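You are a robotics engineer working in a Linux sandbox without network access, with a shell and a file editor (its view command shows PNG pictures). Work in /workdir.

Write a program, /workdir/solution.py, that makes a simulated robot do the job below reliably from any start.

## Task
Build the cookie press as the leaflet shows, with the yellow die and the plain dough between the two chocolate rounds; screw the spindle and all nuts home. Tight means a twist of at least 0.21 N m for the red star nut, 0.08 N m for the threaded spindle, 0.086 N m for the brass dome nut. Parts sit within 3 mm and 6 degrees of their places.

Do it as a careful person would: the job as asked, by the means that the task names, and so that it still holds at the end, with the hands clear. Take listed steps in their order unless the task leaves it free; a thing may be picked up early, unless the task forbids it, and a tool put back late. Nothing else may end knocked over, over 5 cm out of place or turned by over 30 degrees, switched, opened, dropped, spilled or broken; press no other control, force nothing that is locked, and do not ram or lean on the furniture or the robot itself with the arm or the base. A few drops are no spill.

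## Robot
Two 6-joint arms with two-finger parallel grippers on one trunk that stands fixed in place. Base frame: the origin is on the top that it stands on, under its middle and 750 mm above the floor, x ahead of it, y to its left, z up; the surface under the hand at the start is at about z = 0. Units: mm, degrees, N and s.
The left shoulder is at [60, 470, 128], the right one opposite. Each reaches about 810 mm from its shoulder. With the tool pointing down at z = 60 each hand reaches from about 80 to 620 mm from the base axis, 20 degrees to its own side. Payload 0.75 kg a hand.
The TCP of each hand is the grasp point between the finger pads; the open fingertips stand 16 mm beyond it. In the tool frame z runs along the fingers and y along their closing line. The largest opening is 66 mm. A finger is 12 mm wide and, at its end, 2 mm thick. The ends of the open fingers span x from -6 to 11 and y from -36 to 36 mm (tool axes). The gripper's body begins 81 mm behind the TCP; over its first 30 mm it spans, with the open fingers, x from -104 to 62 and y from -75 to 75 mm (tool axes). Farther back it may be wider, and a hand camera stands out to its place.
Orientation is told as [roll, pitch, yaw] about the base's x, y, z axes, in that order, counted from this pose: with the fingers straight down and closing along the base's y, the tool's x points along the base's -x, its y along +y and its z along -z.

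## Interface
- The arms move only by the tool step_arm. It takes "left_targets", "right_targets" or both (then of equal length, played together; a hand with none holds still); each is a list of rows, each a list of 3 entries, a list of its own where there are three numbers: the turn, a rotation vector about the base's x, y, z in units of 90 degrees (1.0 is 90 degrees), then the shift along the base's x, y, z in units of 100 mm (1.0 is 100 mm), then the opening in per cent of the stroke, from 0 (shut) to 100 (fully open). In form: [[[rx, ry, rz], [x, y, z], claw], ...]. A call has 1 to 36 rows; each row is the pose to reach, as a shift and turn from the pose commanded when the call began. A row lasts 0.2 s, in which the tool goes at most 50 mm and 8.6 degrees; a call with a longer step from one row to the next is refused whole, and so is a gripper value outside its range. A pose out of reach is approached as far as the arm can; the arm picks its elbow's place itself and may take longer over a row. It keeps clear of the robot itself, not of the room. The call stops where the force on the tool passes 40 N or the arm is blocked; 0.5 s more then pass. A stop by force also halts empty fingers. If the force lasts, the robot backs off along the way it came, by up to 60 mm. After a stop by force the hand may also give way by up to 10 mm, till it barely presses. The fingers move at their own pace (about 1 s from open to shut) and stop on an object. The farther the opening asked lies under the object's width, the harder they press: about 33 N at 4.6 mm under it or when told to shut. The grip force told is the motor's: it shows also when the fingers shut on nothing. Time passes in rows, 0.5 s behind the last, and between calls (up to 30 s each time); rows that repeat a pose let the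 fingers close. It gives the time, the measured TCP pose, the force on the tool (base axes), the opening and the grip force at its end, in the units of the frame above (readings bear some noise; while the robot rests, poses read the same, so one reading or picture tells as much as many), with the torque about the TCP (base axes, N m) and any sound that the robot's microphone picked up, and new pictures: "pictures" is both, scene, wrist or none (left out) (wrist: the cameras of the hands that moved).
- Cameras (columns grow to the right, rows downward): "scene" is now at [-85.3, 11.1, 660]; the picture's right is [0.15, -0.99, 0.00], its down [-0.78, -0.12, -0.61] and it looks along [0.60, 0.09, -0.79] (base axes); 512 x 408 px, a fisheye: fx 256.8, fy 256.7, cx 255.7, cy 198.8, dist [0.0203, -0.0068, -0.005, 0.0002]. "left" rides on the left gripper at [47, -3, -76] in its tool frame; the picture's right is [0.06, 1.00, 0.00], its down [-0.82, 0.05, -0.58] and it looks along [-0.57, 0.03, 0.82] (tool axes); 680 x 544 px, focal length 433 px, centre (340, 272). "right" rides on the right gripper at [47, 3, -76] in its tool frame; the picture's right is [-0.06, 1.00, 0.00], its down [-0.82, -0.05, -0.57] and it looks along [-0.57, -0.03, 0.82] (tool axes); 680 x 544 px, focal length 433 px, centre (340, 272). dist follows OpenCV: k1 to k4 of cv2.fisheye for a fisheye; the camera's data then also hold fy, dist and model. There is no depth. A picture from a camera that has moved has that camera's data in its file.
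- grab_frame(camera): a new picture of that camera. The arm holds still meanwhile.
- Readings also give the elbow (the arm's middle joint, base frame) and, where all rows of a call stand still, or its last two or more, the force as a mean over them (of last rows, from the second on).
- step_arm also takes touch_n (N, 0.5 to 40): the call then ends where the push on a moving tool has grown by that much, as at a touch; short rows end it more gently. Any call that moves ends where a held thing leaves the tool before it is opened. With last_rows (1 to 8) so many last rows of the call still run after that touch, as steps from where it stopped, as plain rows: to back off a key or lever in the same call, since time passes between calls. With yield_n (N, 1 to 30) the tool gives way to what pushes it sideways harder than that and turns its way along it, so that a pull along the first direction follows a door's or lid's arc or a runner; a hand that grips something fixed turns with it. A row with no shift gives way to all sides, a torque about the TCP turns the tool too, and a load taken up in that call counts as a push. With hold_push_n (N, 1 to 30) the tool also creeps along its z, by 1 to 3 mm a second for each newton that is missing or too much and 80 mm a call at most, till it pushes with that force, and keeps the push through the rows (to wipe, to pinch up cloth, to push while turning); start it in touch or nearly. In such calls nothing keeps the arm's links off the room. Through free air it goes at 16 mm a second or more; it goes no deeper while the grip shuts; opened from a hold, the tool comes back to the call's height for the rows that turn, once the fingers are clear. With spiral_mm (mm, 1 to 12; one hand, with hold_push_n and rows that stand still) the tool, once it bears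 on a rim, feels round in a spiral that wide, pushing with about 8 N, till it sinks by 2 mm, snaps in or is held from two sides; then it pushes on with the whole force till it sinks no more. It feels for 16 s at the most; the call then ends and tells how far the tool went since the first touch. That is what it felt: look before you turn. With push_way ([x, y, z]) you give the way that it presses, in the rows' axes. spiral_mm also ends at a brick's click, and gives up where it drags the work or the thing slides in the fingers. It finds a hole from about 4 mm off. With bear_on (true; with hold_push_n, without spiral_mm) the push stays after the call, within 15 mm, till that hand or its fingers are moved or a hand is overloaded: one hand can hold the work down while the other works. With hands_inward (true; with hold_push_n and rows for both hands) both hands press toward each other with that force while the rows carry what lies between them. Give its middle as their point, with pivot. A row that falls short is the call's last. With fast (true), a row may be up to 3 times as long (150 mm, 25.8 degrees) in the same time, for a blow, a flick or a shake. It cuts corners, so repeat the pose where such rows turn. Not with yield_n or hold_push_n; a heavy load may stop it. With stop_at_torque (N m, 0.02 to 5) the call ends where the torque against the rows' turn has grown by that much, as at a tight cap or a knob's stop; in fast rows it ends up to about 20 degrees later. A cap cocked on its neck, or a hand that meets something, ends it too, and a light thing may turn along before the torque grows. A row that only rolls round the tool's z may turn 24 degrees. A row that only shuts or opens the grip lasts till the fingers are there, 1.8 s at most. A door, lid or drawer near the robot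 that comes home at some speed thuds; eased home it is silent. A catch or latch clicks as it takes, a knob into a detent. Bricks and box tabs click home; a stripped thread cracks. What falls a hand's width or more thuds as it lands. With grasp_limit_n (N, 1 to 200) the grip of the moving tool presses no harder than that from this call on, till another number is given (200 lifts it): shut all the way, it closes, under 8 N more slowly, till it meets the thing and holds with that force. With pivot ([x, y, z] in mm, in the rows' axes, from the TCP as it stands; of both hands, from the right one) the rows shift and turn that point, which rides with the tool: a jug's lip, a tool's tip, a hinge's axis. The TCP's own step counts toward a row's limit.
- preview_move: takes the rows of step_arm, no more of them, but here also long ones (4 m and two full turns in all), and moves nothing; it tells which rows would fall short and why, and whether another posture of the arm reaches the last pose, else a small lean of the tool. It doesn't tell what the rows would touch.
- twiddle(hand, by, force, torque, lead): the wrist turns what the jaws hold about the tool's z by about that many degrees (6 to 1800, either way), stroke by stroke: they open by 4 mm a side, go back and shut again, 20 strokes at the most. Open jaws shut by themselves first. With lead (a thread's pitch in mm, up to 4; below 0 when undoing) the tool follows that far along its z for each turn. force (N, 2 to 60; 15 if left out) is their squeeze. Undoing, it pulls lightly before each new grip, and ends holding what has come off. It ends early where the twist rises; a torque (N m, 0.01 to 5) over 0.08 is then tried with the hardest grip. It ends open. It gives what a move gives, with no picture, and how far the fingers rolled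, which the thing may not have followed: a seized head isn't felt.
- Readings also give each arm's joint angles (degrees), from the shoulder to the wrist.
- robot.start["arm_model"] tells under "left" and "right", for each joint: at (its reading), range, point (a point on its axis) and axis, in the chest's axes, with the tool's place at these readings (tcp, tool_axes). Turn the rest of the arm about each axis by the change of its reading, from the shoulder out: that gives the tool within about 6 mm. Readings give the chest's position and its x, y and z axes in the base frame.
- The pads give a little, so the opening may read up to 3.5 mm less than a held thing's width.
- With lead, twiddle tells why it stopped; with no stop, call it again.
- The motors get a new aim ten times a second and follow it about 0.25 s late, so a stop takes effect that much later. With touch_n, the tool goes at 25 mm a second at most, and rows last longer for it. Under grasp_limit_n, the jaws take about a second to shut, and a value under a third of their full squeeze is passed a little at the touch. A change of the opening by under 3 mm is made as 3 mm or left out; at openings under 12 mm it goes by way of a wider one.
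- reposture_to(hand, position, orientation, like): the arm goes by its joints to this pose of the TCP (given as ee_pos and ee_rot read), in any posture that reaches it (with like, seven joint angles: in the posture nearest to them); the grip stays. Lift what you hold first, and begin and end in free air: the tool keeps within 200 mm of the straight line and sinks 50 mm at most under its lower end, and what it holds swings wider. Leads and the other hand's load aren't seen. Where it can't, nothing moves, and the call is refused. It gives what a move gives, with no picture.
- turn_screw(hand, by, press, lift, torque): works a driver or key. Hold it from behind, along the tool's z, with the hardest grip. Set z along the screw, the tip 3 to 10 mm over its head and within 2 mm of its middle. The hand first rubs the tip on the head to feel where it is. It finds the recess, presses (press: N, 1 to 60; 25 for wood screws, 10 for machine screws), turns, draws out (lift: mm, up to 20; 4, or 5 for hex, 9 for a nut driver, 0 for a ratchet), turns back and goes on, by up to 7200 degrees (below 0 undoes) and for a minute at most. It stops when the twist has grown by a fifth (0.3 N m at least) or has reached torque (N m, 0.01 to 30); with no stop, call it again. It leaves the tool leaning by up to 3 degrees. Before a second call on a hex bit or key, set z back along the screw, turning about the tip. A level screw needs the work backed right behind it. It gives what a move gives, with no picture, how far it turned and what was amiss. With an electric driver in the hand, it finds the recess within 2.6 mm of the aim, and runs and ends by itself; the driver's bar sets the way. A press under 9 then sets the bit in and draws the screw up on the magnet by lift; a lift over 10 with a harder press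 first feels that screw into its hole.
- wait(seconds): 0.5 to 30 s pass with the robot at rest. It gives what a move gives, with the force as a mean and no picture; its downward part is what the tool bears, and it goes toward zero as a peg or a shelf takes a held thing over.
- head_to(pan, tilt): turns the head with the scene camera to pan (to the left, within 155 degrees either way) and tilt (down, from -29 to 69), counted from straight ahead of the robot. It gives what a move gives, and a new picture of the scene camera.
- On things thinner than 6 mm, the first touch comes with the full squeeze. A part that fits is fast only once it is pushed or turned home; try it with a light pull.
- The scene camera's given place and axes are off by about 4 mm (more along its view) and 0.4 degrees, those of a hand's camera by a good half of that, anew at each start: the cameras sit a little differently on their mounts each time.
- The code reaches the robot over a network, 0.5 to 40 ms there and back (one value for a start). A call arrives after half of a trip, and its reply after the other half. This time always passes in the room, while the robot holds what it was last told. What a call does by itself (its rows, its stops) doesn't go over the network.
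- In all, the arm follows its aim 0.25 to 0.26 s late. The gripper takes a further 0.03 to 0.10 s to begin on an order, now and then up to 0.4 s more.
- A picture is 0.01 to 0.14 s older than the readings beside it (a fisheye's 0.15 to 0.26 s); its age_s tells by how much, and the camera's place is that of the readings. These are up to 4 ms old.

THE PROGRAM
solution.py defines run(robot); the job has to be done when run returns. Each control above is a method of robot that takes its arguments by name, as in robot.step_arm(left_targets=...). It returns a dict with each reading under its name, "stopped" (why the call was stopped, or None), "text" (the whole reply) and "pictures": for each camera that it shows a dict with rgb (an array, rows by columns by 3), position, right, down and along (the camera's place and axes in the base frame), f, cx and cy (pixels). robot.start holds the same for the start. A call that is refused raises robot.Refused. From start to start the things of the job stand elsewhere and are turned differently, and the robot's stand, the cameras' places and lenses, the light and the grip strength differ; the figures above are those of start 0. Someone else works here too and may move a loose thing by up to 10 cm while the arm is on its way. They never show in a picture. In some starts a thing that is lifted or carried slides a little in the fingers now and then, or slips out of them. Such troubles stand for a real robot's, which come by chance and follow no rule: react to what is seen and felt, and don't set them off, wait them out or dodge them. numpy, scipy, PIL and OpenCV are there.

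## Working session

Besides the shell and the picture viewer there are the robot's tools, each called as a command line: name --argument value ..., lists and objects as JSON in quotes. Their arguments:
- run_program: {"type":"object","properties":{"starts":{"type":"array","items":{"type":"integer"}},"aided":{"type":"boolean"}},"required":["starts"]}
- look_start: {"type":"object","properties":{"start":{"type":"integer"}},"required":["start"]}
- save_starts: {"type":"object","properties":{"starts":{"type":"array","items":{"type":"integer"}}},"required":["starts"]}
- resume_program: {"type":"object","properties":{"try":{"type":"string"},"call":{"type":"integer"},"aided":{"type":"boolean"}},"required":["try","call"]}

Start 0 reads:
time_s: 0.0
left_ee_pos: [392.4, 359.3, 267.7]
left_ee_rot: [0.4, 1.2, -0.1]
left_ft_force: [-0.4, -0.4, 0.4]
left_ft_torque: [0.04, -0.01, 0.0]
left_gripper_width: 66.0
left_finger_force: 0.0
left_joint angles: [18.4, -0.4, 0.0, 83.0, 0.0, 98.7, 18.3]
left_elbow: [114.1, 452.0, 427.8]
right_ee_pos: [349.5, -41.4, 220.6]
right_ee_rot: [-1.1, 0.8, 0.5]
right_ft_force: [1.3, -0.1, 0.4]
right_ft_torque: [-0.02, -0.01, -0.03]
right_gripper_width: 66.0
right_finger_force: 0.1
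right_joint angles: [55.9, 40.5, 0.0, 29.4, 0.1, 111.5, 55.5]
right_elbow: [195.1, -271.1, 317.1]
chest position: [-0.1, -0.1, 127.9]
chest axes: [[1.0, 0.0, 0.0], [0.0, 1.0, 0.0], [0.0, 0.0, 1.0]]
head pan, tilt: [8.5, 52.3]
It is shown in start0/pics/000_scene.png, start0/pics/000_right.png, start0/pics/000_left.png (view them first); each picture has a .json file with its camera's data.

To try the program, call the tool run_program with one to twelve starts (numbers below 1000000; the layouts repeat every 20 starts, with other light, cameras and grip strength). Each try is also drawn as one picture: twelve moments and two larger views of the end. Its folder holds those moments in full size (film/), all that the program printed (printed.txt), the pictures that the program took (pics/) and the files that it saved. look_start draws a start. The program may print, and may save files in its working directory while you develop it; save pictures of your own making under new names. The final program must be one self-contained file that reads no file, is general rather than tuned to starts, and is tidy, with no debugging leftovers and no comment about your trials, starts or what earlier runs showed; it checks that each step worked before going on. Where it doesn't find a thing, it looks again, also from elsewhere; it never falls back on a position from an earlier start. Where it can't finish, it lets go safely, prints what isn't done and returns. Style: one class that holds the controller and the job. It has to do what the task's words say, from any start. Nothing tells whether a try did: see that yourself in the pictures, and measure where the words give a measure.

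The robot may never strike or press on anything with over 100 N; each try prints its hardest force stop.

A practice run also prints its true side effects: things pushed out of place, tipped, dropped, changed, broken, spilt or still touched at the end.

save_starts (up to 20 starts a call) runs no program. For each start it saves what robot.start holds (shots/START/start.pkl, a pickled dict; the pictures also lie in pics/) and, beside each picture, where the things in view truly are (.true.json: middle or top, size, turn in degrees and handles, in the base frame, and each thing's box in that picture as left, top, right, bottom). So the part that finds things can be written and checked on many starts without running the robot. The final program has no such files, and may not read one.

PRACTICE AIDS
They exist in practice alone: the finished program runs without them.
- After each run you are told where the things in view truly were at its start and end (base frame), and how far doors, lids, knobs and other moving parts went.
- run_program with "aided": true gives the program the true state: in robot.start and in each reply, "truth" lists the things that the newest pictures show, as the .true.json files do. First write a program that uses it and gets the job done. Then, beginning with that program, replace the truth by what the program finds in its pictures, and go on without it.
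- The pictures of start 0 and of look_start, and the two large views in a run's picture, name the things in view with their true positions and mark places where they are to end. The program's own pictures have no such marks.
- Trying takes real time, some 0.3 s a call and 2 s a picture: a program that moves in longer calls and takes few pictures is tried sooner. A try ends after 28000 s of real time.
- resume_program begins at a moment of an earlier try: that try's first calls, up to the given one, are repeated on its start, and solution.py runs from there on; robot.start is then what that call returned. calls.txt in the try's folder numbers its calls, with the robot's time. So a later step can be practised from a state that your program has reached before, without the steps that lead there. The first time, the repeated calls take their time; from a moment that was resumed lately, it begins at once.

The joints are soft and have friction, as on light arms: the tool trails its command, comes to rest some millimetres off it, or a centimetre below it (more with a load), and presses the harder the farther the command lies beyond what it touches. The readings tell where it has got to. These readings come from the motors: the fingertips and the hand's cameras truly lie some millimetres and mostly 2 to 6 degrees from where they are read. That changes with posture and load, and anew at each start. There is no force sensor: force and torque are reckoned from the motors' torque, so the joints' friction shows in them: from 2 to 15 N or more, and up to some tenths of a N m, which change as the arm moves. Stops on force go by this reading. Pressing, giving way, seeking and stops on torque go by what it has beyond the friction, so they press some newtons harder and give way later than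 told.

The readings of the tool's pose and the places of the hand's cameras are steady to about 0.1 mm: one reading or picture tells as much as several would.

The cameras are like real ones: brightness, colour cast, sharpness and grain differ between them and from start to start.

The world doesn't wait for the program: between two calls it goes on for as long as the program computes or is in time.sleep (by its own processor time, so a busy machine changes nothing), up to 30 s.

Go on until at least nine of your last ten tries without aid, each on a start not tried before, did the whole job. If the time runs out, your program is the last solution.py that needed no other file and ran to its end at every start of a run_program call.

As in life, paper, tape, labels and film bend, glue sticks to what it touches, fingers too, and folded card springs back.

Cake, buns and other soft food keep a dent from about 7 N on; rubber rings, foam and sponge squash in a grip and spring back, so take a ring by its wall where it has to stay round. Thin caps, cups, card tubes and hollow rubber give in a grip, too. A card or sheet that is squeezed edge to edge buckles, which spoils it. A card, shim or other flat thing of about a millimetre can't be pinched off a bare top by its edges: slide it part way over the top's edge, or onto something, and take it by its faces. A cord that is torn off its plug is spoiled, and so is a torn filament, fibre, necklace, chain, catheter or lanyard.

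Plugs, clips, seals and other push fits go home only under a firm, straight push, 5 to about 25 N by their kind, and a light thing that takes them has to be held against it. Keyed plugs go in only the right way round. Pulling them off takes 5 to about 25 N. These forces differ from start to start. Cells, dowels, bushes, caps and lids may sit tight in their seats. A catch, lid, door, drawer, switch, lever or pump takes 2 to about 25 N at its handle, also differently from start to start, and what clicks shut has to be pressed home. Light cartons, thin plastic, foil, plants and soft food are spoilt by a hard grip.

```bash
cd /workdir; ls -laR . | head -60; nproc; free -g; python3 -c "import numpy, scipy, cv2, PIL; print(numpy.__version__, scipy.__version__, cv2.__version__, PIL.__version__)"; python3 --version
```

```text
.:
total 16
drwxr-xr-x  4 agent agent 4096 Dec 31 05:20 .
drwxr-xr-x 22 root  root  4096 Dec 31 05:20 ..
drwxr-xr-x  2 agent agent 4096 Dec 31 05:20 pics
drwxr-xr-x  3 agent agent 4096 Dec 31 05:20 start0

./pics:
total 8
drwxr-xr-x 2 agent agent 4096 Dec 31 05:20 .
drwxr-xr-x 4 agent agent 4096 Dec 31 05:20 ..

./start0:
total 12
drwxr-xr-x 3 agent agent 4096 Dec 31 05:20 .
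drwxr-xr-x 4 agent agent 4096 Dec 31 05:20 ..
drwxr-xr-x 2 agent agent 4096 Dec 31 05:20 pics

./start0/pics:
total 1396
drwxr-xr-x 2 agent agent   4096 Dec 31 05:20 .
drwxr-xr-x 3 agent agent   4096 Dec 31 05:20 ..
-rw-r--r-- 1 agent agent    193 Jan  1  1970 000_left.json
-rw-r--r-- 1 agent agent 567530 Jan  1  1970 000_left.png
-rw-r--r-- 1 agent agent    197 Jan  1  1970 000_right.json
-rw-r--r-- 1 agent agent 518997 Jan  1  1970 000_right.png
-rw-r--r-- 1 agent agent    270 Jan  1  1970 000_scene.json
-rw-r--r-- 1 agent agent 318031 Jan  1  1970 000_scene.png
2
               total        used        free      shared  buff/cache   available
Mem:               3           0           3           0           0           3
Swap:              0           0           0
2.3.5 1.16.1 4.12.0 12.3.0
Python 3.13.15
```

View /workdir/start0/pics/000_scene.png

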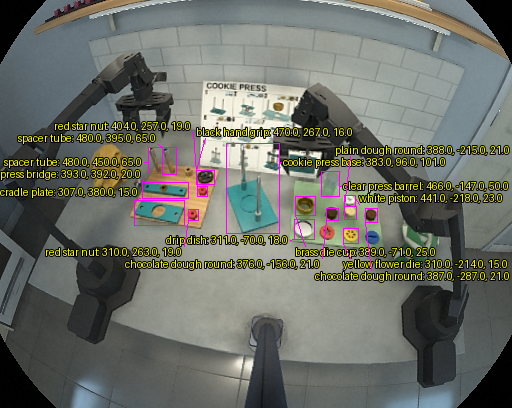

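View /workdir/start0/pics/000_right.png

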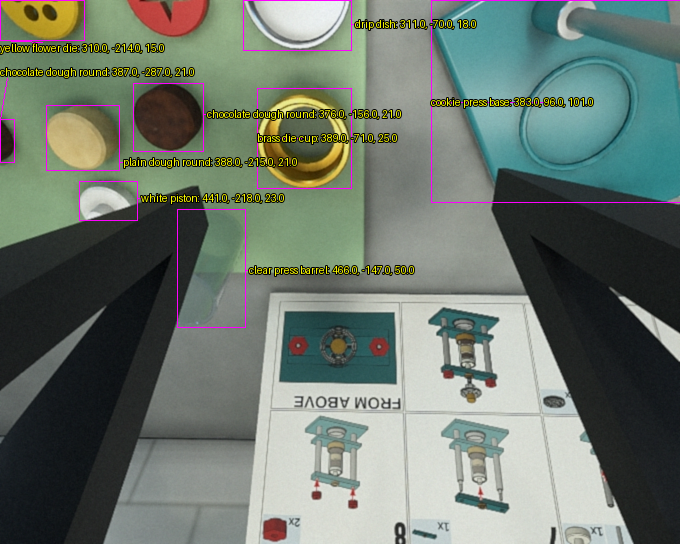

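View /workdir/start0/pics/000_left.png

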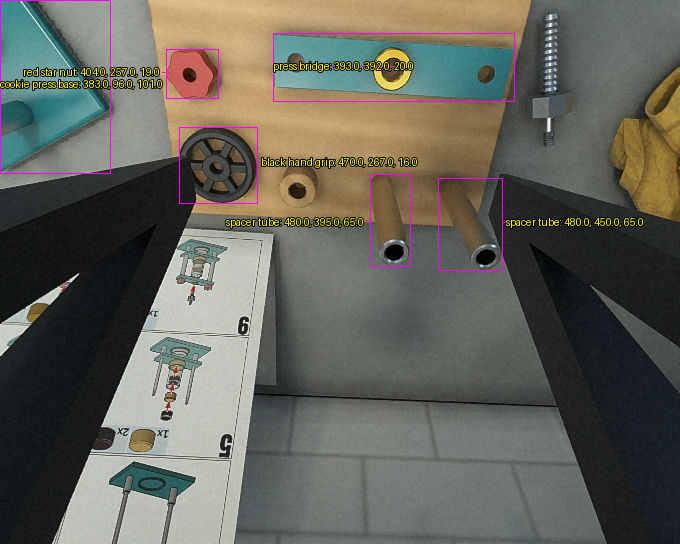

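save_starts --starts '[0,1,2,3,4,5,6,7,8,9,10,11,12,13,14,15,16,17,18,19]'

```text
shots/0: start.pkl, pics/000_scene.true.json, pics/000_right.true.json, pics/000_left.true.json
shots/1: start.pkl, pics/000_scene.true.json, pics/000_right.true.json, pics/000_left.true.json
shots/2: start.pkl, pics/000_scene.true.json, pics/000_right.true.json, pics/000_left.true.json
shots/3: start.pkl, pics/000_scene.true.json, pics/000_right.true.json, pics/000_left.true.json
shots/4: start.pkl, pics/000_scene.true.json, pics/000_right.true.json, pics/000_left.true.json
shots/5: start.pkl, pics/000_scene.true.json, pics/000_right.true.json, pics/000_left.true.json
shots/6: start.pkl, pics/000_scene.true.json, pics/000_right.true.json, pics/000_left.true.json
shots/7: start.pkl, pics/000_scene.true.json, pics/000_right.true.json, pics/000_left.true.json
shots/8: start.pkl, pics/000_scene.true.json, pics/000_right.true.json, pics/000_left.true.json
shots/9: start.pkl, pics/000_scene.true.json, pics/000_right.true.json, pics/000_left.true.json
shots/10: start.pkl, pics/000_scene.true.json, pics/000_right.true.json, pics/000_left.true.json
shots/11: start.pkl, pics/000_scene.true.json, pics/000_right.true.json, pics/000_left.true.json
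shots/12: start.pkl, pics/000_scene.true.json, pics/000_right.true.json, pics/000_left.true.json
shots/13: start.pkl, pics/000_scene.true.json, pics/000_right.true.json, pics/000_left.true.json
shots/14: start.pkl, pics/000_scene.true.json, pics/000_right.true.json, pics/000_left.true.json
shots/15: start.pkl, pics/000_scene.true.json, pics/000_right.true.json, pics/000_left.true.json
shots/16: start.pkl, pics/000_scene.true.json, pics/000_right.true.json, pics/000_left.true.json
shots/17: start.pkl, pics/000_scene.true.json, pics/000_right.true.json, pics/000_left.true.json
shots/18: start.pkl, pics/000_scene.true.json, pics/000_right.true.json, pics/000_left.true.json
shots/19: start.pkl, pics/000_scene.true.json, pics/000_right.true.json, pics/000_left.true.json
```

```bash
cd /workdir; cat start0/pics/*.json; ls -R shots | head -40; pip list 2>/dev/null; which gcc g++ cc
```

```text
{"position": [346.5, 355.3, 344.6], "right": [-0.0576, 0.9983, 0.0094], "down": [0.8285, 0.0425, 0.5585], "along": [0.5571, 0.04, -0.8295], "f": 433.4, "cx": 340.0, "cy": 272.0, "age_s": 0.017}{"position": [303.6, -38.4, 296.7], "right": [0.0516, 0.9985, -0.0188], "down": [0.8251, -0.0321, 0.5641], "along": [0.5626, -0.0447, -0.8255], "f": 433.4, "cx": 340.0, "cy": 272.0, "age_s": 0.043}{"position": [-85.3, 11.1, 660.0], "right": [0.1472, -0.9891, 0.0], "down": [-0.7831, -0.1165, -0.6109], "along": [0.6042, 0.0899, -0.7917], "f": 256.8, "cx": 255.7, "cy": 198.8, "fy": 256.7, "dist": [0.0203, -0.0068, -0.005, 0.0002], "model": "fisheye", "age_s": 0.194}shots:
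0
1
10
11
12
13
14
15
16
17
18
19
2
3
4
5
6
7
8
9

shots/0:
pics
start.pkl

shots/0/pics:
000_left.json
000_left.png
000_left.true.json
000_right.json
000_right.png
000_right.true.json
000_scene.json
000_scene.png
000_scene.true.json

shots/1:
pics
start.pklwhich: no gcc in (/usr/local/sbin:/usr/local/bin:/usr/sbin:/usr/bin:/sbin:/bin)
which: no g++ in (/usr/local/sbin:/usr/local/bin:/usr/sbin:/usr/bin:/sbin:/bin)
which: no cc in (/usr/local/sbin:/usr/local/bin:/usr/sbin:/usr/bin:/sbin:/bin)
```

```bash
cd /workdir; cat shots/0/pics/000_scene.true.json; echo; cat shots/0/pics/000_left.true.json; echo; python3 -c "
import pickle
d=pickle.load(open('shots/0/start.pkl','rb'))
for k,v in d.items():
    if k=='pictures':
        for c,p in v.items(): print(c,{a:(b if a!='rgb' else b.shape) for a,b in p.items()})
    else: print(k,':',v)
"; python3 -c "
import pkgutil
print([m.name for m in pkgutil.iter_modules() if 'site-packages' in str(m.module_finder)])"
```

```text
{"time_s": 0.0, "things": [{"name": "cookie press base", "centre": [383.0, 96.0, 101.0], "size": [180.0, 115.0, 202.0], "yaw": -152.0, "tilt": 0, "foot_top_z": [0.0, 202.0], "box": [226, 143, 279, 233]}, {"name": "drip dish", "centre": [311.0, -70.0, 18.0], "size": [58.0, 58.0, 16.0], "yaw": -90.0, "tilt": 0, "foot_top_z": [10.0, 26.0], "box": [294, 219, 314, 239]}, {"name": "cradle plate", "centre": [307.0, 380.0, 15.0], "size": [158.0, 58.0, 10.0], "yaw": 87.0, "tilt": 0, "foot_top_z": [10.0, 20.0], "box": [134, 200, 184, 225]}, {"name": "brass die cup", "centre": [389.0, -71.0, 25.0], "size": [56.0, 56.0, 30.0], "yaw": -90.0, "tilt": 0, "foot_top_z": [10.0, 40.0], "box": [295, 196, 315, 215]}, {"name": "yellow flower die", "centre": [310.0, -214.0, 15.0], "size": [45.0, 45.0, 9.0], "yaw": -90.0, "tilt": 0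, "foot_top_z": [10.0, 19.0], "box": [343, 228, 358, 243]}, {"name": "clear press barrel", "centre": [466.0, -147.0, 50.0], "size": [45.0, 45.0, 80.0], "yaw": -128.0, "tilt": 0, "foot_top_z": [10.0, 90.0], "box": [321, 171, 339, 196]}, {"name": "chocolate dough round", "centre": [376.0, -156.0, 21.0], "size": [36.0, 36.0, 22.0], "yaw": -68.0, "tilt": 0, "foot_top_z": [10.0, 32.0], "box": [326, 208, 338, 220]}, {"name": "plain dough round", "centre": [388.0, -215.0, 21.0], "size": [36.0, 36.0, 22.0], "yaw": -90.0, "tilt": 0, "foot_top_z": [10.0, 32.0], "box": [344, 206, 356, 219]}, {"name": "chocolate dough round", "centre": [387.0, -287.0, 21.0], "size": [36.0, 36.0, 22.0], "yaw": -90.0, "tilt": 0, "foot_top_z": [10.0, 32.0], "box": [365, 208, 377, 222]}, {"name": "white piston", "centre": [441.0, -218.0, 23.0], "size": [38.0, 38.0, 26.0], "yaw": 93.0, "tilt": 0, "foot_top_z": [10.0, 36.0], "box": [344, 195, 355, 206]}, {"name": "spacer tube", "centre": [480.0, 450.0, 65.0], "size": [18.0, 18.0, 110.0], "yaw": -90.0, "tilt": 0, "foot_top_z": [10.0, 120.0], "box": [148, 147, 162, 173]}, {"name": "spacer tube", "centre": [480.0, 395.0, 65.0], "size": [18.0, 18.0, 110.0], "yaw": -90.0, "tilt": 0, "foot_top_z": [10.0, 120.0], "box": [162, 147, 176, 174]}, {"name": "press bridge", "centre": [393.0, 392.0, 20.0], "size": [158.0, 32.0, 20.0], "yaw": -90.0, "tilt": 0, "foot_top_z": [10.0, 30.0], "box": [142, 182, 188, 198]}, {"name": "black hand grip", "centre": [470.0, 267.0, 16.0], "size": [58.0, 58.0, 12.0], "yaw": -90.0, "tilt": 0, "foot_top_z": [10.0, 22.0], "box": [196, 170, 214, 184]}, {"name": "red star nut", "centre": [310.0, 263.0, 19.0], "size": [32.0, 28.0, 17.0], "yaw": -90.0, "tilt": 0, "foot_top_z": [10.0, 27.0], "box": [188, 209, 198, 220]}, {"name": "red star nut",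 "centre": [404.0, 257.0, 19.0], "size": [32.0, 28.0, 17.0], "yaw": -146.0, "tilt": 0, "foot_top_z": [10.0, 27.0], "box": [197, 186, 207, 196]}]}
{"time_s": 0.0, "things": [{"name": "cookie press base", "centre": [383.0, 96.0, 101.0], "size": [180.0, 115.0, 202.0], "yaw": -152.0, "tilt": 0, "foot_top_z": [0.0, 202.0], "box": [0, 0, 110, 173]}, {"name": "drip dish", "centre": [311.0, -70.0, 18.0], "size": [58.0, 58.0, 16.0], "yaw": -90.0, "tilt": 0, "foot_top_z": [10.0, 26.0]}, {"name": "cradle plate", "centre": [307.0, 380.0, 15.0], "size": [158.0, 58.0, 10.0], "yaw": 87.0, "tilt": 0, "foot_top_z": [10.0, 20.0]}, {"name": "brass die cup", "centre": [389.0, -71.0, 25.0], "size": [56.0, 56.0, 30.0], "yaw": -90.0, "tilt": 0, "foot_top_z": [10.0, 40.0]}, {"name": "yellow flower die", "centre": [310.0, -214.0, 15.0], "size": [45.0, 45.0, 9.0], "yaw": -90.0, "tilt": 0, "foot_top_z": [10.0, 19.0]}, {"name": "clear press barrel", "centre": [466.0, -147.0, 50.0], "size": [45.0, 45.0, 80.0], "yaw": -128.0, "tilt": 0, "foot_top_z": [10.0, 90.0]}, {"name": "chocolate dough round", "centre": [376.0, -156.0, 21.0], "size": [36.0, 36.0, 22.0], "yaw": -68.0, "tilt": 0, "foot_top_z": [10.0, 32.0]}, {"name": "plain dough round", "centre": [388.0, -215.0, 21.0], "size": [36.0, 36.0, 22.0], "yaw": -90.0, "tilt": 0, "foot_top_z": [10.0, 32.0]}, {"name": "chocolate dough round", "centre": [387.0, -287.0, 21.0], "size": [36.0, 36.0, 22.0], "yaw": -90.0, "tilt": 0, "foot_top_z": [10.0, 32.0]}, {"name": "white piston", "centre": [441.0, -218.0, 23.0], "size": [38.0, 38.0, 26.0], "yaw": 93.0, "tilt": 0, "foot_top_z": [10.0, 36.0]}, {"name": "spacer tube", "centre": [480.0, 450.0, 65.0], "size": [18.0, 18.0, 110.0], "yaw": -90.0, "tilt": 0, "foot_top_z": [10.0, 120.0], "box": [438, 178, 502, 270]},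 {"name": "spacer tube", "centre": [480.0, 395.0, 65.0], "size": [18.0, 18.0, 110.0], "yaw": -90.0, "tilt": 0, "foot_top_z": [10.0, 120.0], "box": [370, 174, 410, 266]}, {"name": "press bridge", "centre": [393.0, 392.0, 20.0], "size": [158.0, 32.0, 20.0], "yaw": -90.0, "tilt": 0, "foot_top_z": [10.0, 30.0], "box": [273, 33, 514, 101]}, {"name": "black hand grip", "centre": [470.0, 267.0, 16.0], "size": [58.0, 58.0, 12.0], "yaw": -90.0, "tilt": 0, "foot_top_z": [10.0, 22.0], "box": [179, 127, 257, 203]}, {"name": "red star nut", "centre": [310.0, 263.0, 19.0], "size": [32.0, 28.0, 17.0], "yaw": -90.0, "tilt": 0, "foot_top_z": [10.0, 27.0]}, {"name": "red star nut", "centre": [404.0, 257.0, 19.0], "size": [32.0, 28.0, 17.0], "yaw": -146.0, "tilt": 0, "foot_top_z": [10.0, 27.0], "box": [166, 49, 218, 98]}]}
stopped : None
text : time_s: 0.0
left_ee_pos: [392.4, 359.3, 267.7]
left_ee_rot: [0.4, 1.2, -0.1]
left_ft_force: [-0.4, -0.4, 0.4]
left_ft_torque: [0.04, -0.01, 0.0]
left_gripper_width: 66.0
left_finger_force: 0.0
left_joint angles: [18.4, -0.4, 0.0, 83.0, 0.0, 98.7, 18.3]
left_elbow: [114.1, 452.0, 427.8]
right_ee_pos: [349.5, -41.4, 220.6]
right_ee_rot: [-1.1, 0.8, 0.5]
right_ft_force: [1.3, -0.1, 0.4]
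right_ft_torque: [-0.02, -0.01, -0.03]
right_gripper_width: 66.0
right_finger_force: 0.1
right_joint angles: [55.9, 40.5, 0.0, 29.4, 0.1, 111.5, 55.5]
right_elbow: [195.1, -271.1, 317.1]
chest position: [-0.1, -0.1, 127.9]
chest axes: [[1.0, 0.0, 0.0], [0.0, 1.0, 0.0], [0.0, 0.0, 1.0]]
head pan, tilt: [8.5, 52.3]
time_s : 0.0
left_ee_pos : [392.4, 359.3, 267.7]
left_ee_rot : [0.4, 1.2, -0.1]
left_ft_force : [-0.4, -0.4, 0.4]
left_ft_torque : [0.04, -0.01, 0.0]
left_gripper_width : 66.0
left_finger_force : 0.0
left_joint angles : [18.4, -0.4, 0.0, 83.0, 0.0, 98.7, 18.3]
left_elbow : [114.1, 452.0, 427.8]
right_ee_pos : [349.5, -41.4, 220.6]
right_ee_rot : [-1.1, 0.8, 0.5]
right_ft_force : [1.3, -0.1, 0.4]
right_ft_torque : [-0.02, -0.01, -0.03]
right_gripper_width : 66.0
right_finger_force : 0.1
right_joint angles : [55.9, 40.5, 0.0, 29.4, 0.1, 111.5, 55.5]
right_elbow : [195.1, -271.1, 317.1]
chest position : [-0.1, -0.1, 127.9]
chest axes : [[1.0, 0.0, 0.0], [0.0, 1.0, 0.0], [0.0, 0.0, 1.0]]
head pan, tilt : [8.5, 52.3]
scene {'position': array([-85.3,  11.1, 660. ]), 'right': array([ 0.1472, -0.9891,  0.    ]), 'down': array([-0.7831, -0.1165, -0.6109]), 'along': array([ 0.6042,  0.0899, -0.7917]), 'f': 256.8, 'cx': 255.7, 'cy': 198.8, 'fy': 256.7, 'dist': array([ 0.0203, -0.0068, -0.005 ,  0.0002]), 'model': 'fisheye', 'age_s': 0.194, 'rgb': (408, 512, 3)}
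right {'position': array([303.6, -38.4, 296.7]), 'right': array([ 0.0516,  0.9985, -0.0188]), 'down': array([ 0.8251, -0.0321,  0.5641]), 'along': array([ 0.5626, -0.0447, -0.8255]), 'f': 433.4, 'cx': 340.0, 'cy': 272.0, 'age_s': 0.043, 'rgb': (544, 680, 3)}
left {'position': array([346.5, 355.3, 344.6]), 'right': array([-0.0576,  0.9983,  0.0094]), 'down': array([0.8285, 0.0425, 0.5585]), 'along': array([ 0.5571,  0.04  , -0.8295]), 'f': 433.4, 'cx': 340.0, 'cy': 272.0, 'age_s': 0.017, 'rgb': (544, 680, 3)}
arm_model : {'left': {'at': [18.43, -0.45, 0.0, 83.03, 0.01, 98.73, 18.28], 'range': [[-175.0, 175.0], [-104.0, 70.0], [0.0, 0.0], [2.0, 178.0], [-175.0, 175.0], [-105.0, 126.0], [-175.0, 175.0]], 'point': [[60.0, 470.0, -48.0], [60.0, 470.0, 0.0], [60.0, 470.0, 0.0], [114.3, 451.9, 300.5], [302.4, 389.2, 326.3], [396.5, 357.9, 339.2], [394.2, 358.6, 234.5]], 'axis': [[0.0, 0.0, -1.0], [0.3161, 0.9487, 0.0], [0.0, 0.0, 0.0], [0.3161, 0.9487, 0.0], [-0.9408, 0.3135, -0.1292], [0.3162, 0.9487, -0.0002], [0.0217, -0.007, 0.9997]], 'slides': [False, False, False, False, False, False, False], 'tcp': [392.2, 359.3, 139.6], 'tool_axes': [[-0.9998, 0.0018, 0.021], [0.0019, 1.0, 0.007], [-0.0209, 0.007, -0.9998]]}, 'right': {'at': [55.92, 40.53, 0.0, 29.39, 0.11, 111.48, 55.46], 'range': [[-175.0, 175.0], [-104.0, 70.0], [0.0, 0.0], [2.0, 178.0], [-175.0, 175.0], [-105.0, 126.0], [-175.0, 175.0]], 'point': [[60.0, -470.0, -48.0], [60.0, -470.0, 0.0], [60.0, -470.0, 0.0], [194.6, -271.0, 189.4], [299.8, -115.4, 258.0], [352.5, -37.6, 292.3], [350.9, -39.7, 187.6]], 'axis': [[0.0, 0.0, 1.0], [-0.8283, 0.5603, 0.0], [0.0, 0.0, 0.0], [-0.8283, 0.5603, 0.0], [0.5262, 0.778, 0.3433], [-0.8287, 0.5597, 0.0018], [-0.0152, -0.0193, -0.9997]], 'slides': [False, False, False, False, False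, False, False], 'tcp': [349.5, -41.5, 92.7], 'tool_axes': [[-0.9999, -0.0079, 0.0146], [-0.0082, 0.9998, -0.0191], [-0.0144, -0.0193, -0.9997]]}}
['OpenGL', 'PIL', 'absl', 'etils', 'fsspec', 'glfw', 'importlib_resources', 'mujoco', 'numpy', 'scipy', 'typing_extensions', 'zipp']
```

```bash
cd /workdir; mkdir -p v; python3 -c "
import cv2, numpy as np
for k in range(2):
    ims=[]
    for s in range(10*k,10*k+10):
        im=cv2.imread(f'shots/{s}/pics/000_scene.png')[50:300,40:480]
        im=cv2.resize(im,None,fx=1.5,fy=1.5,interpolation=cv2.INTER_CUBIC)
        cv2.putText(im,str(s),(5,25),0,0.9,(0,255,255),2)
        ims.append(im)
    ims+= [ims[0]*0]*2
    cv2.imwrite(f'v/scenes{k}.png',np.vstack([np.hstack(ims[i:i+3]) for i in range(0,12,3)]))
"
```

```text
(no output)
```

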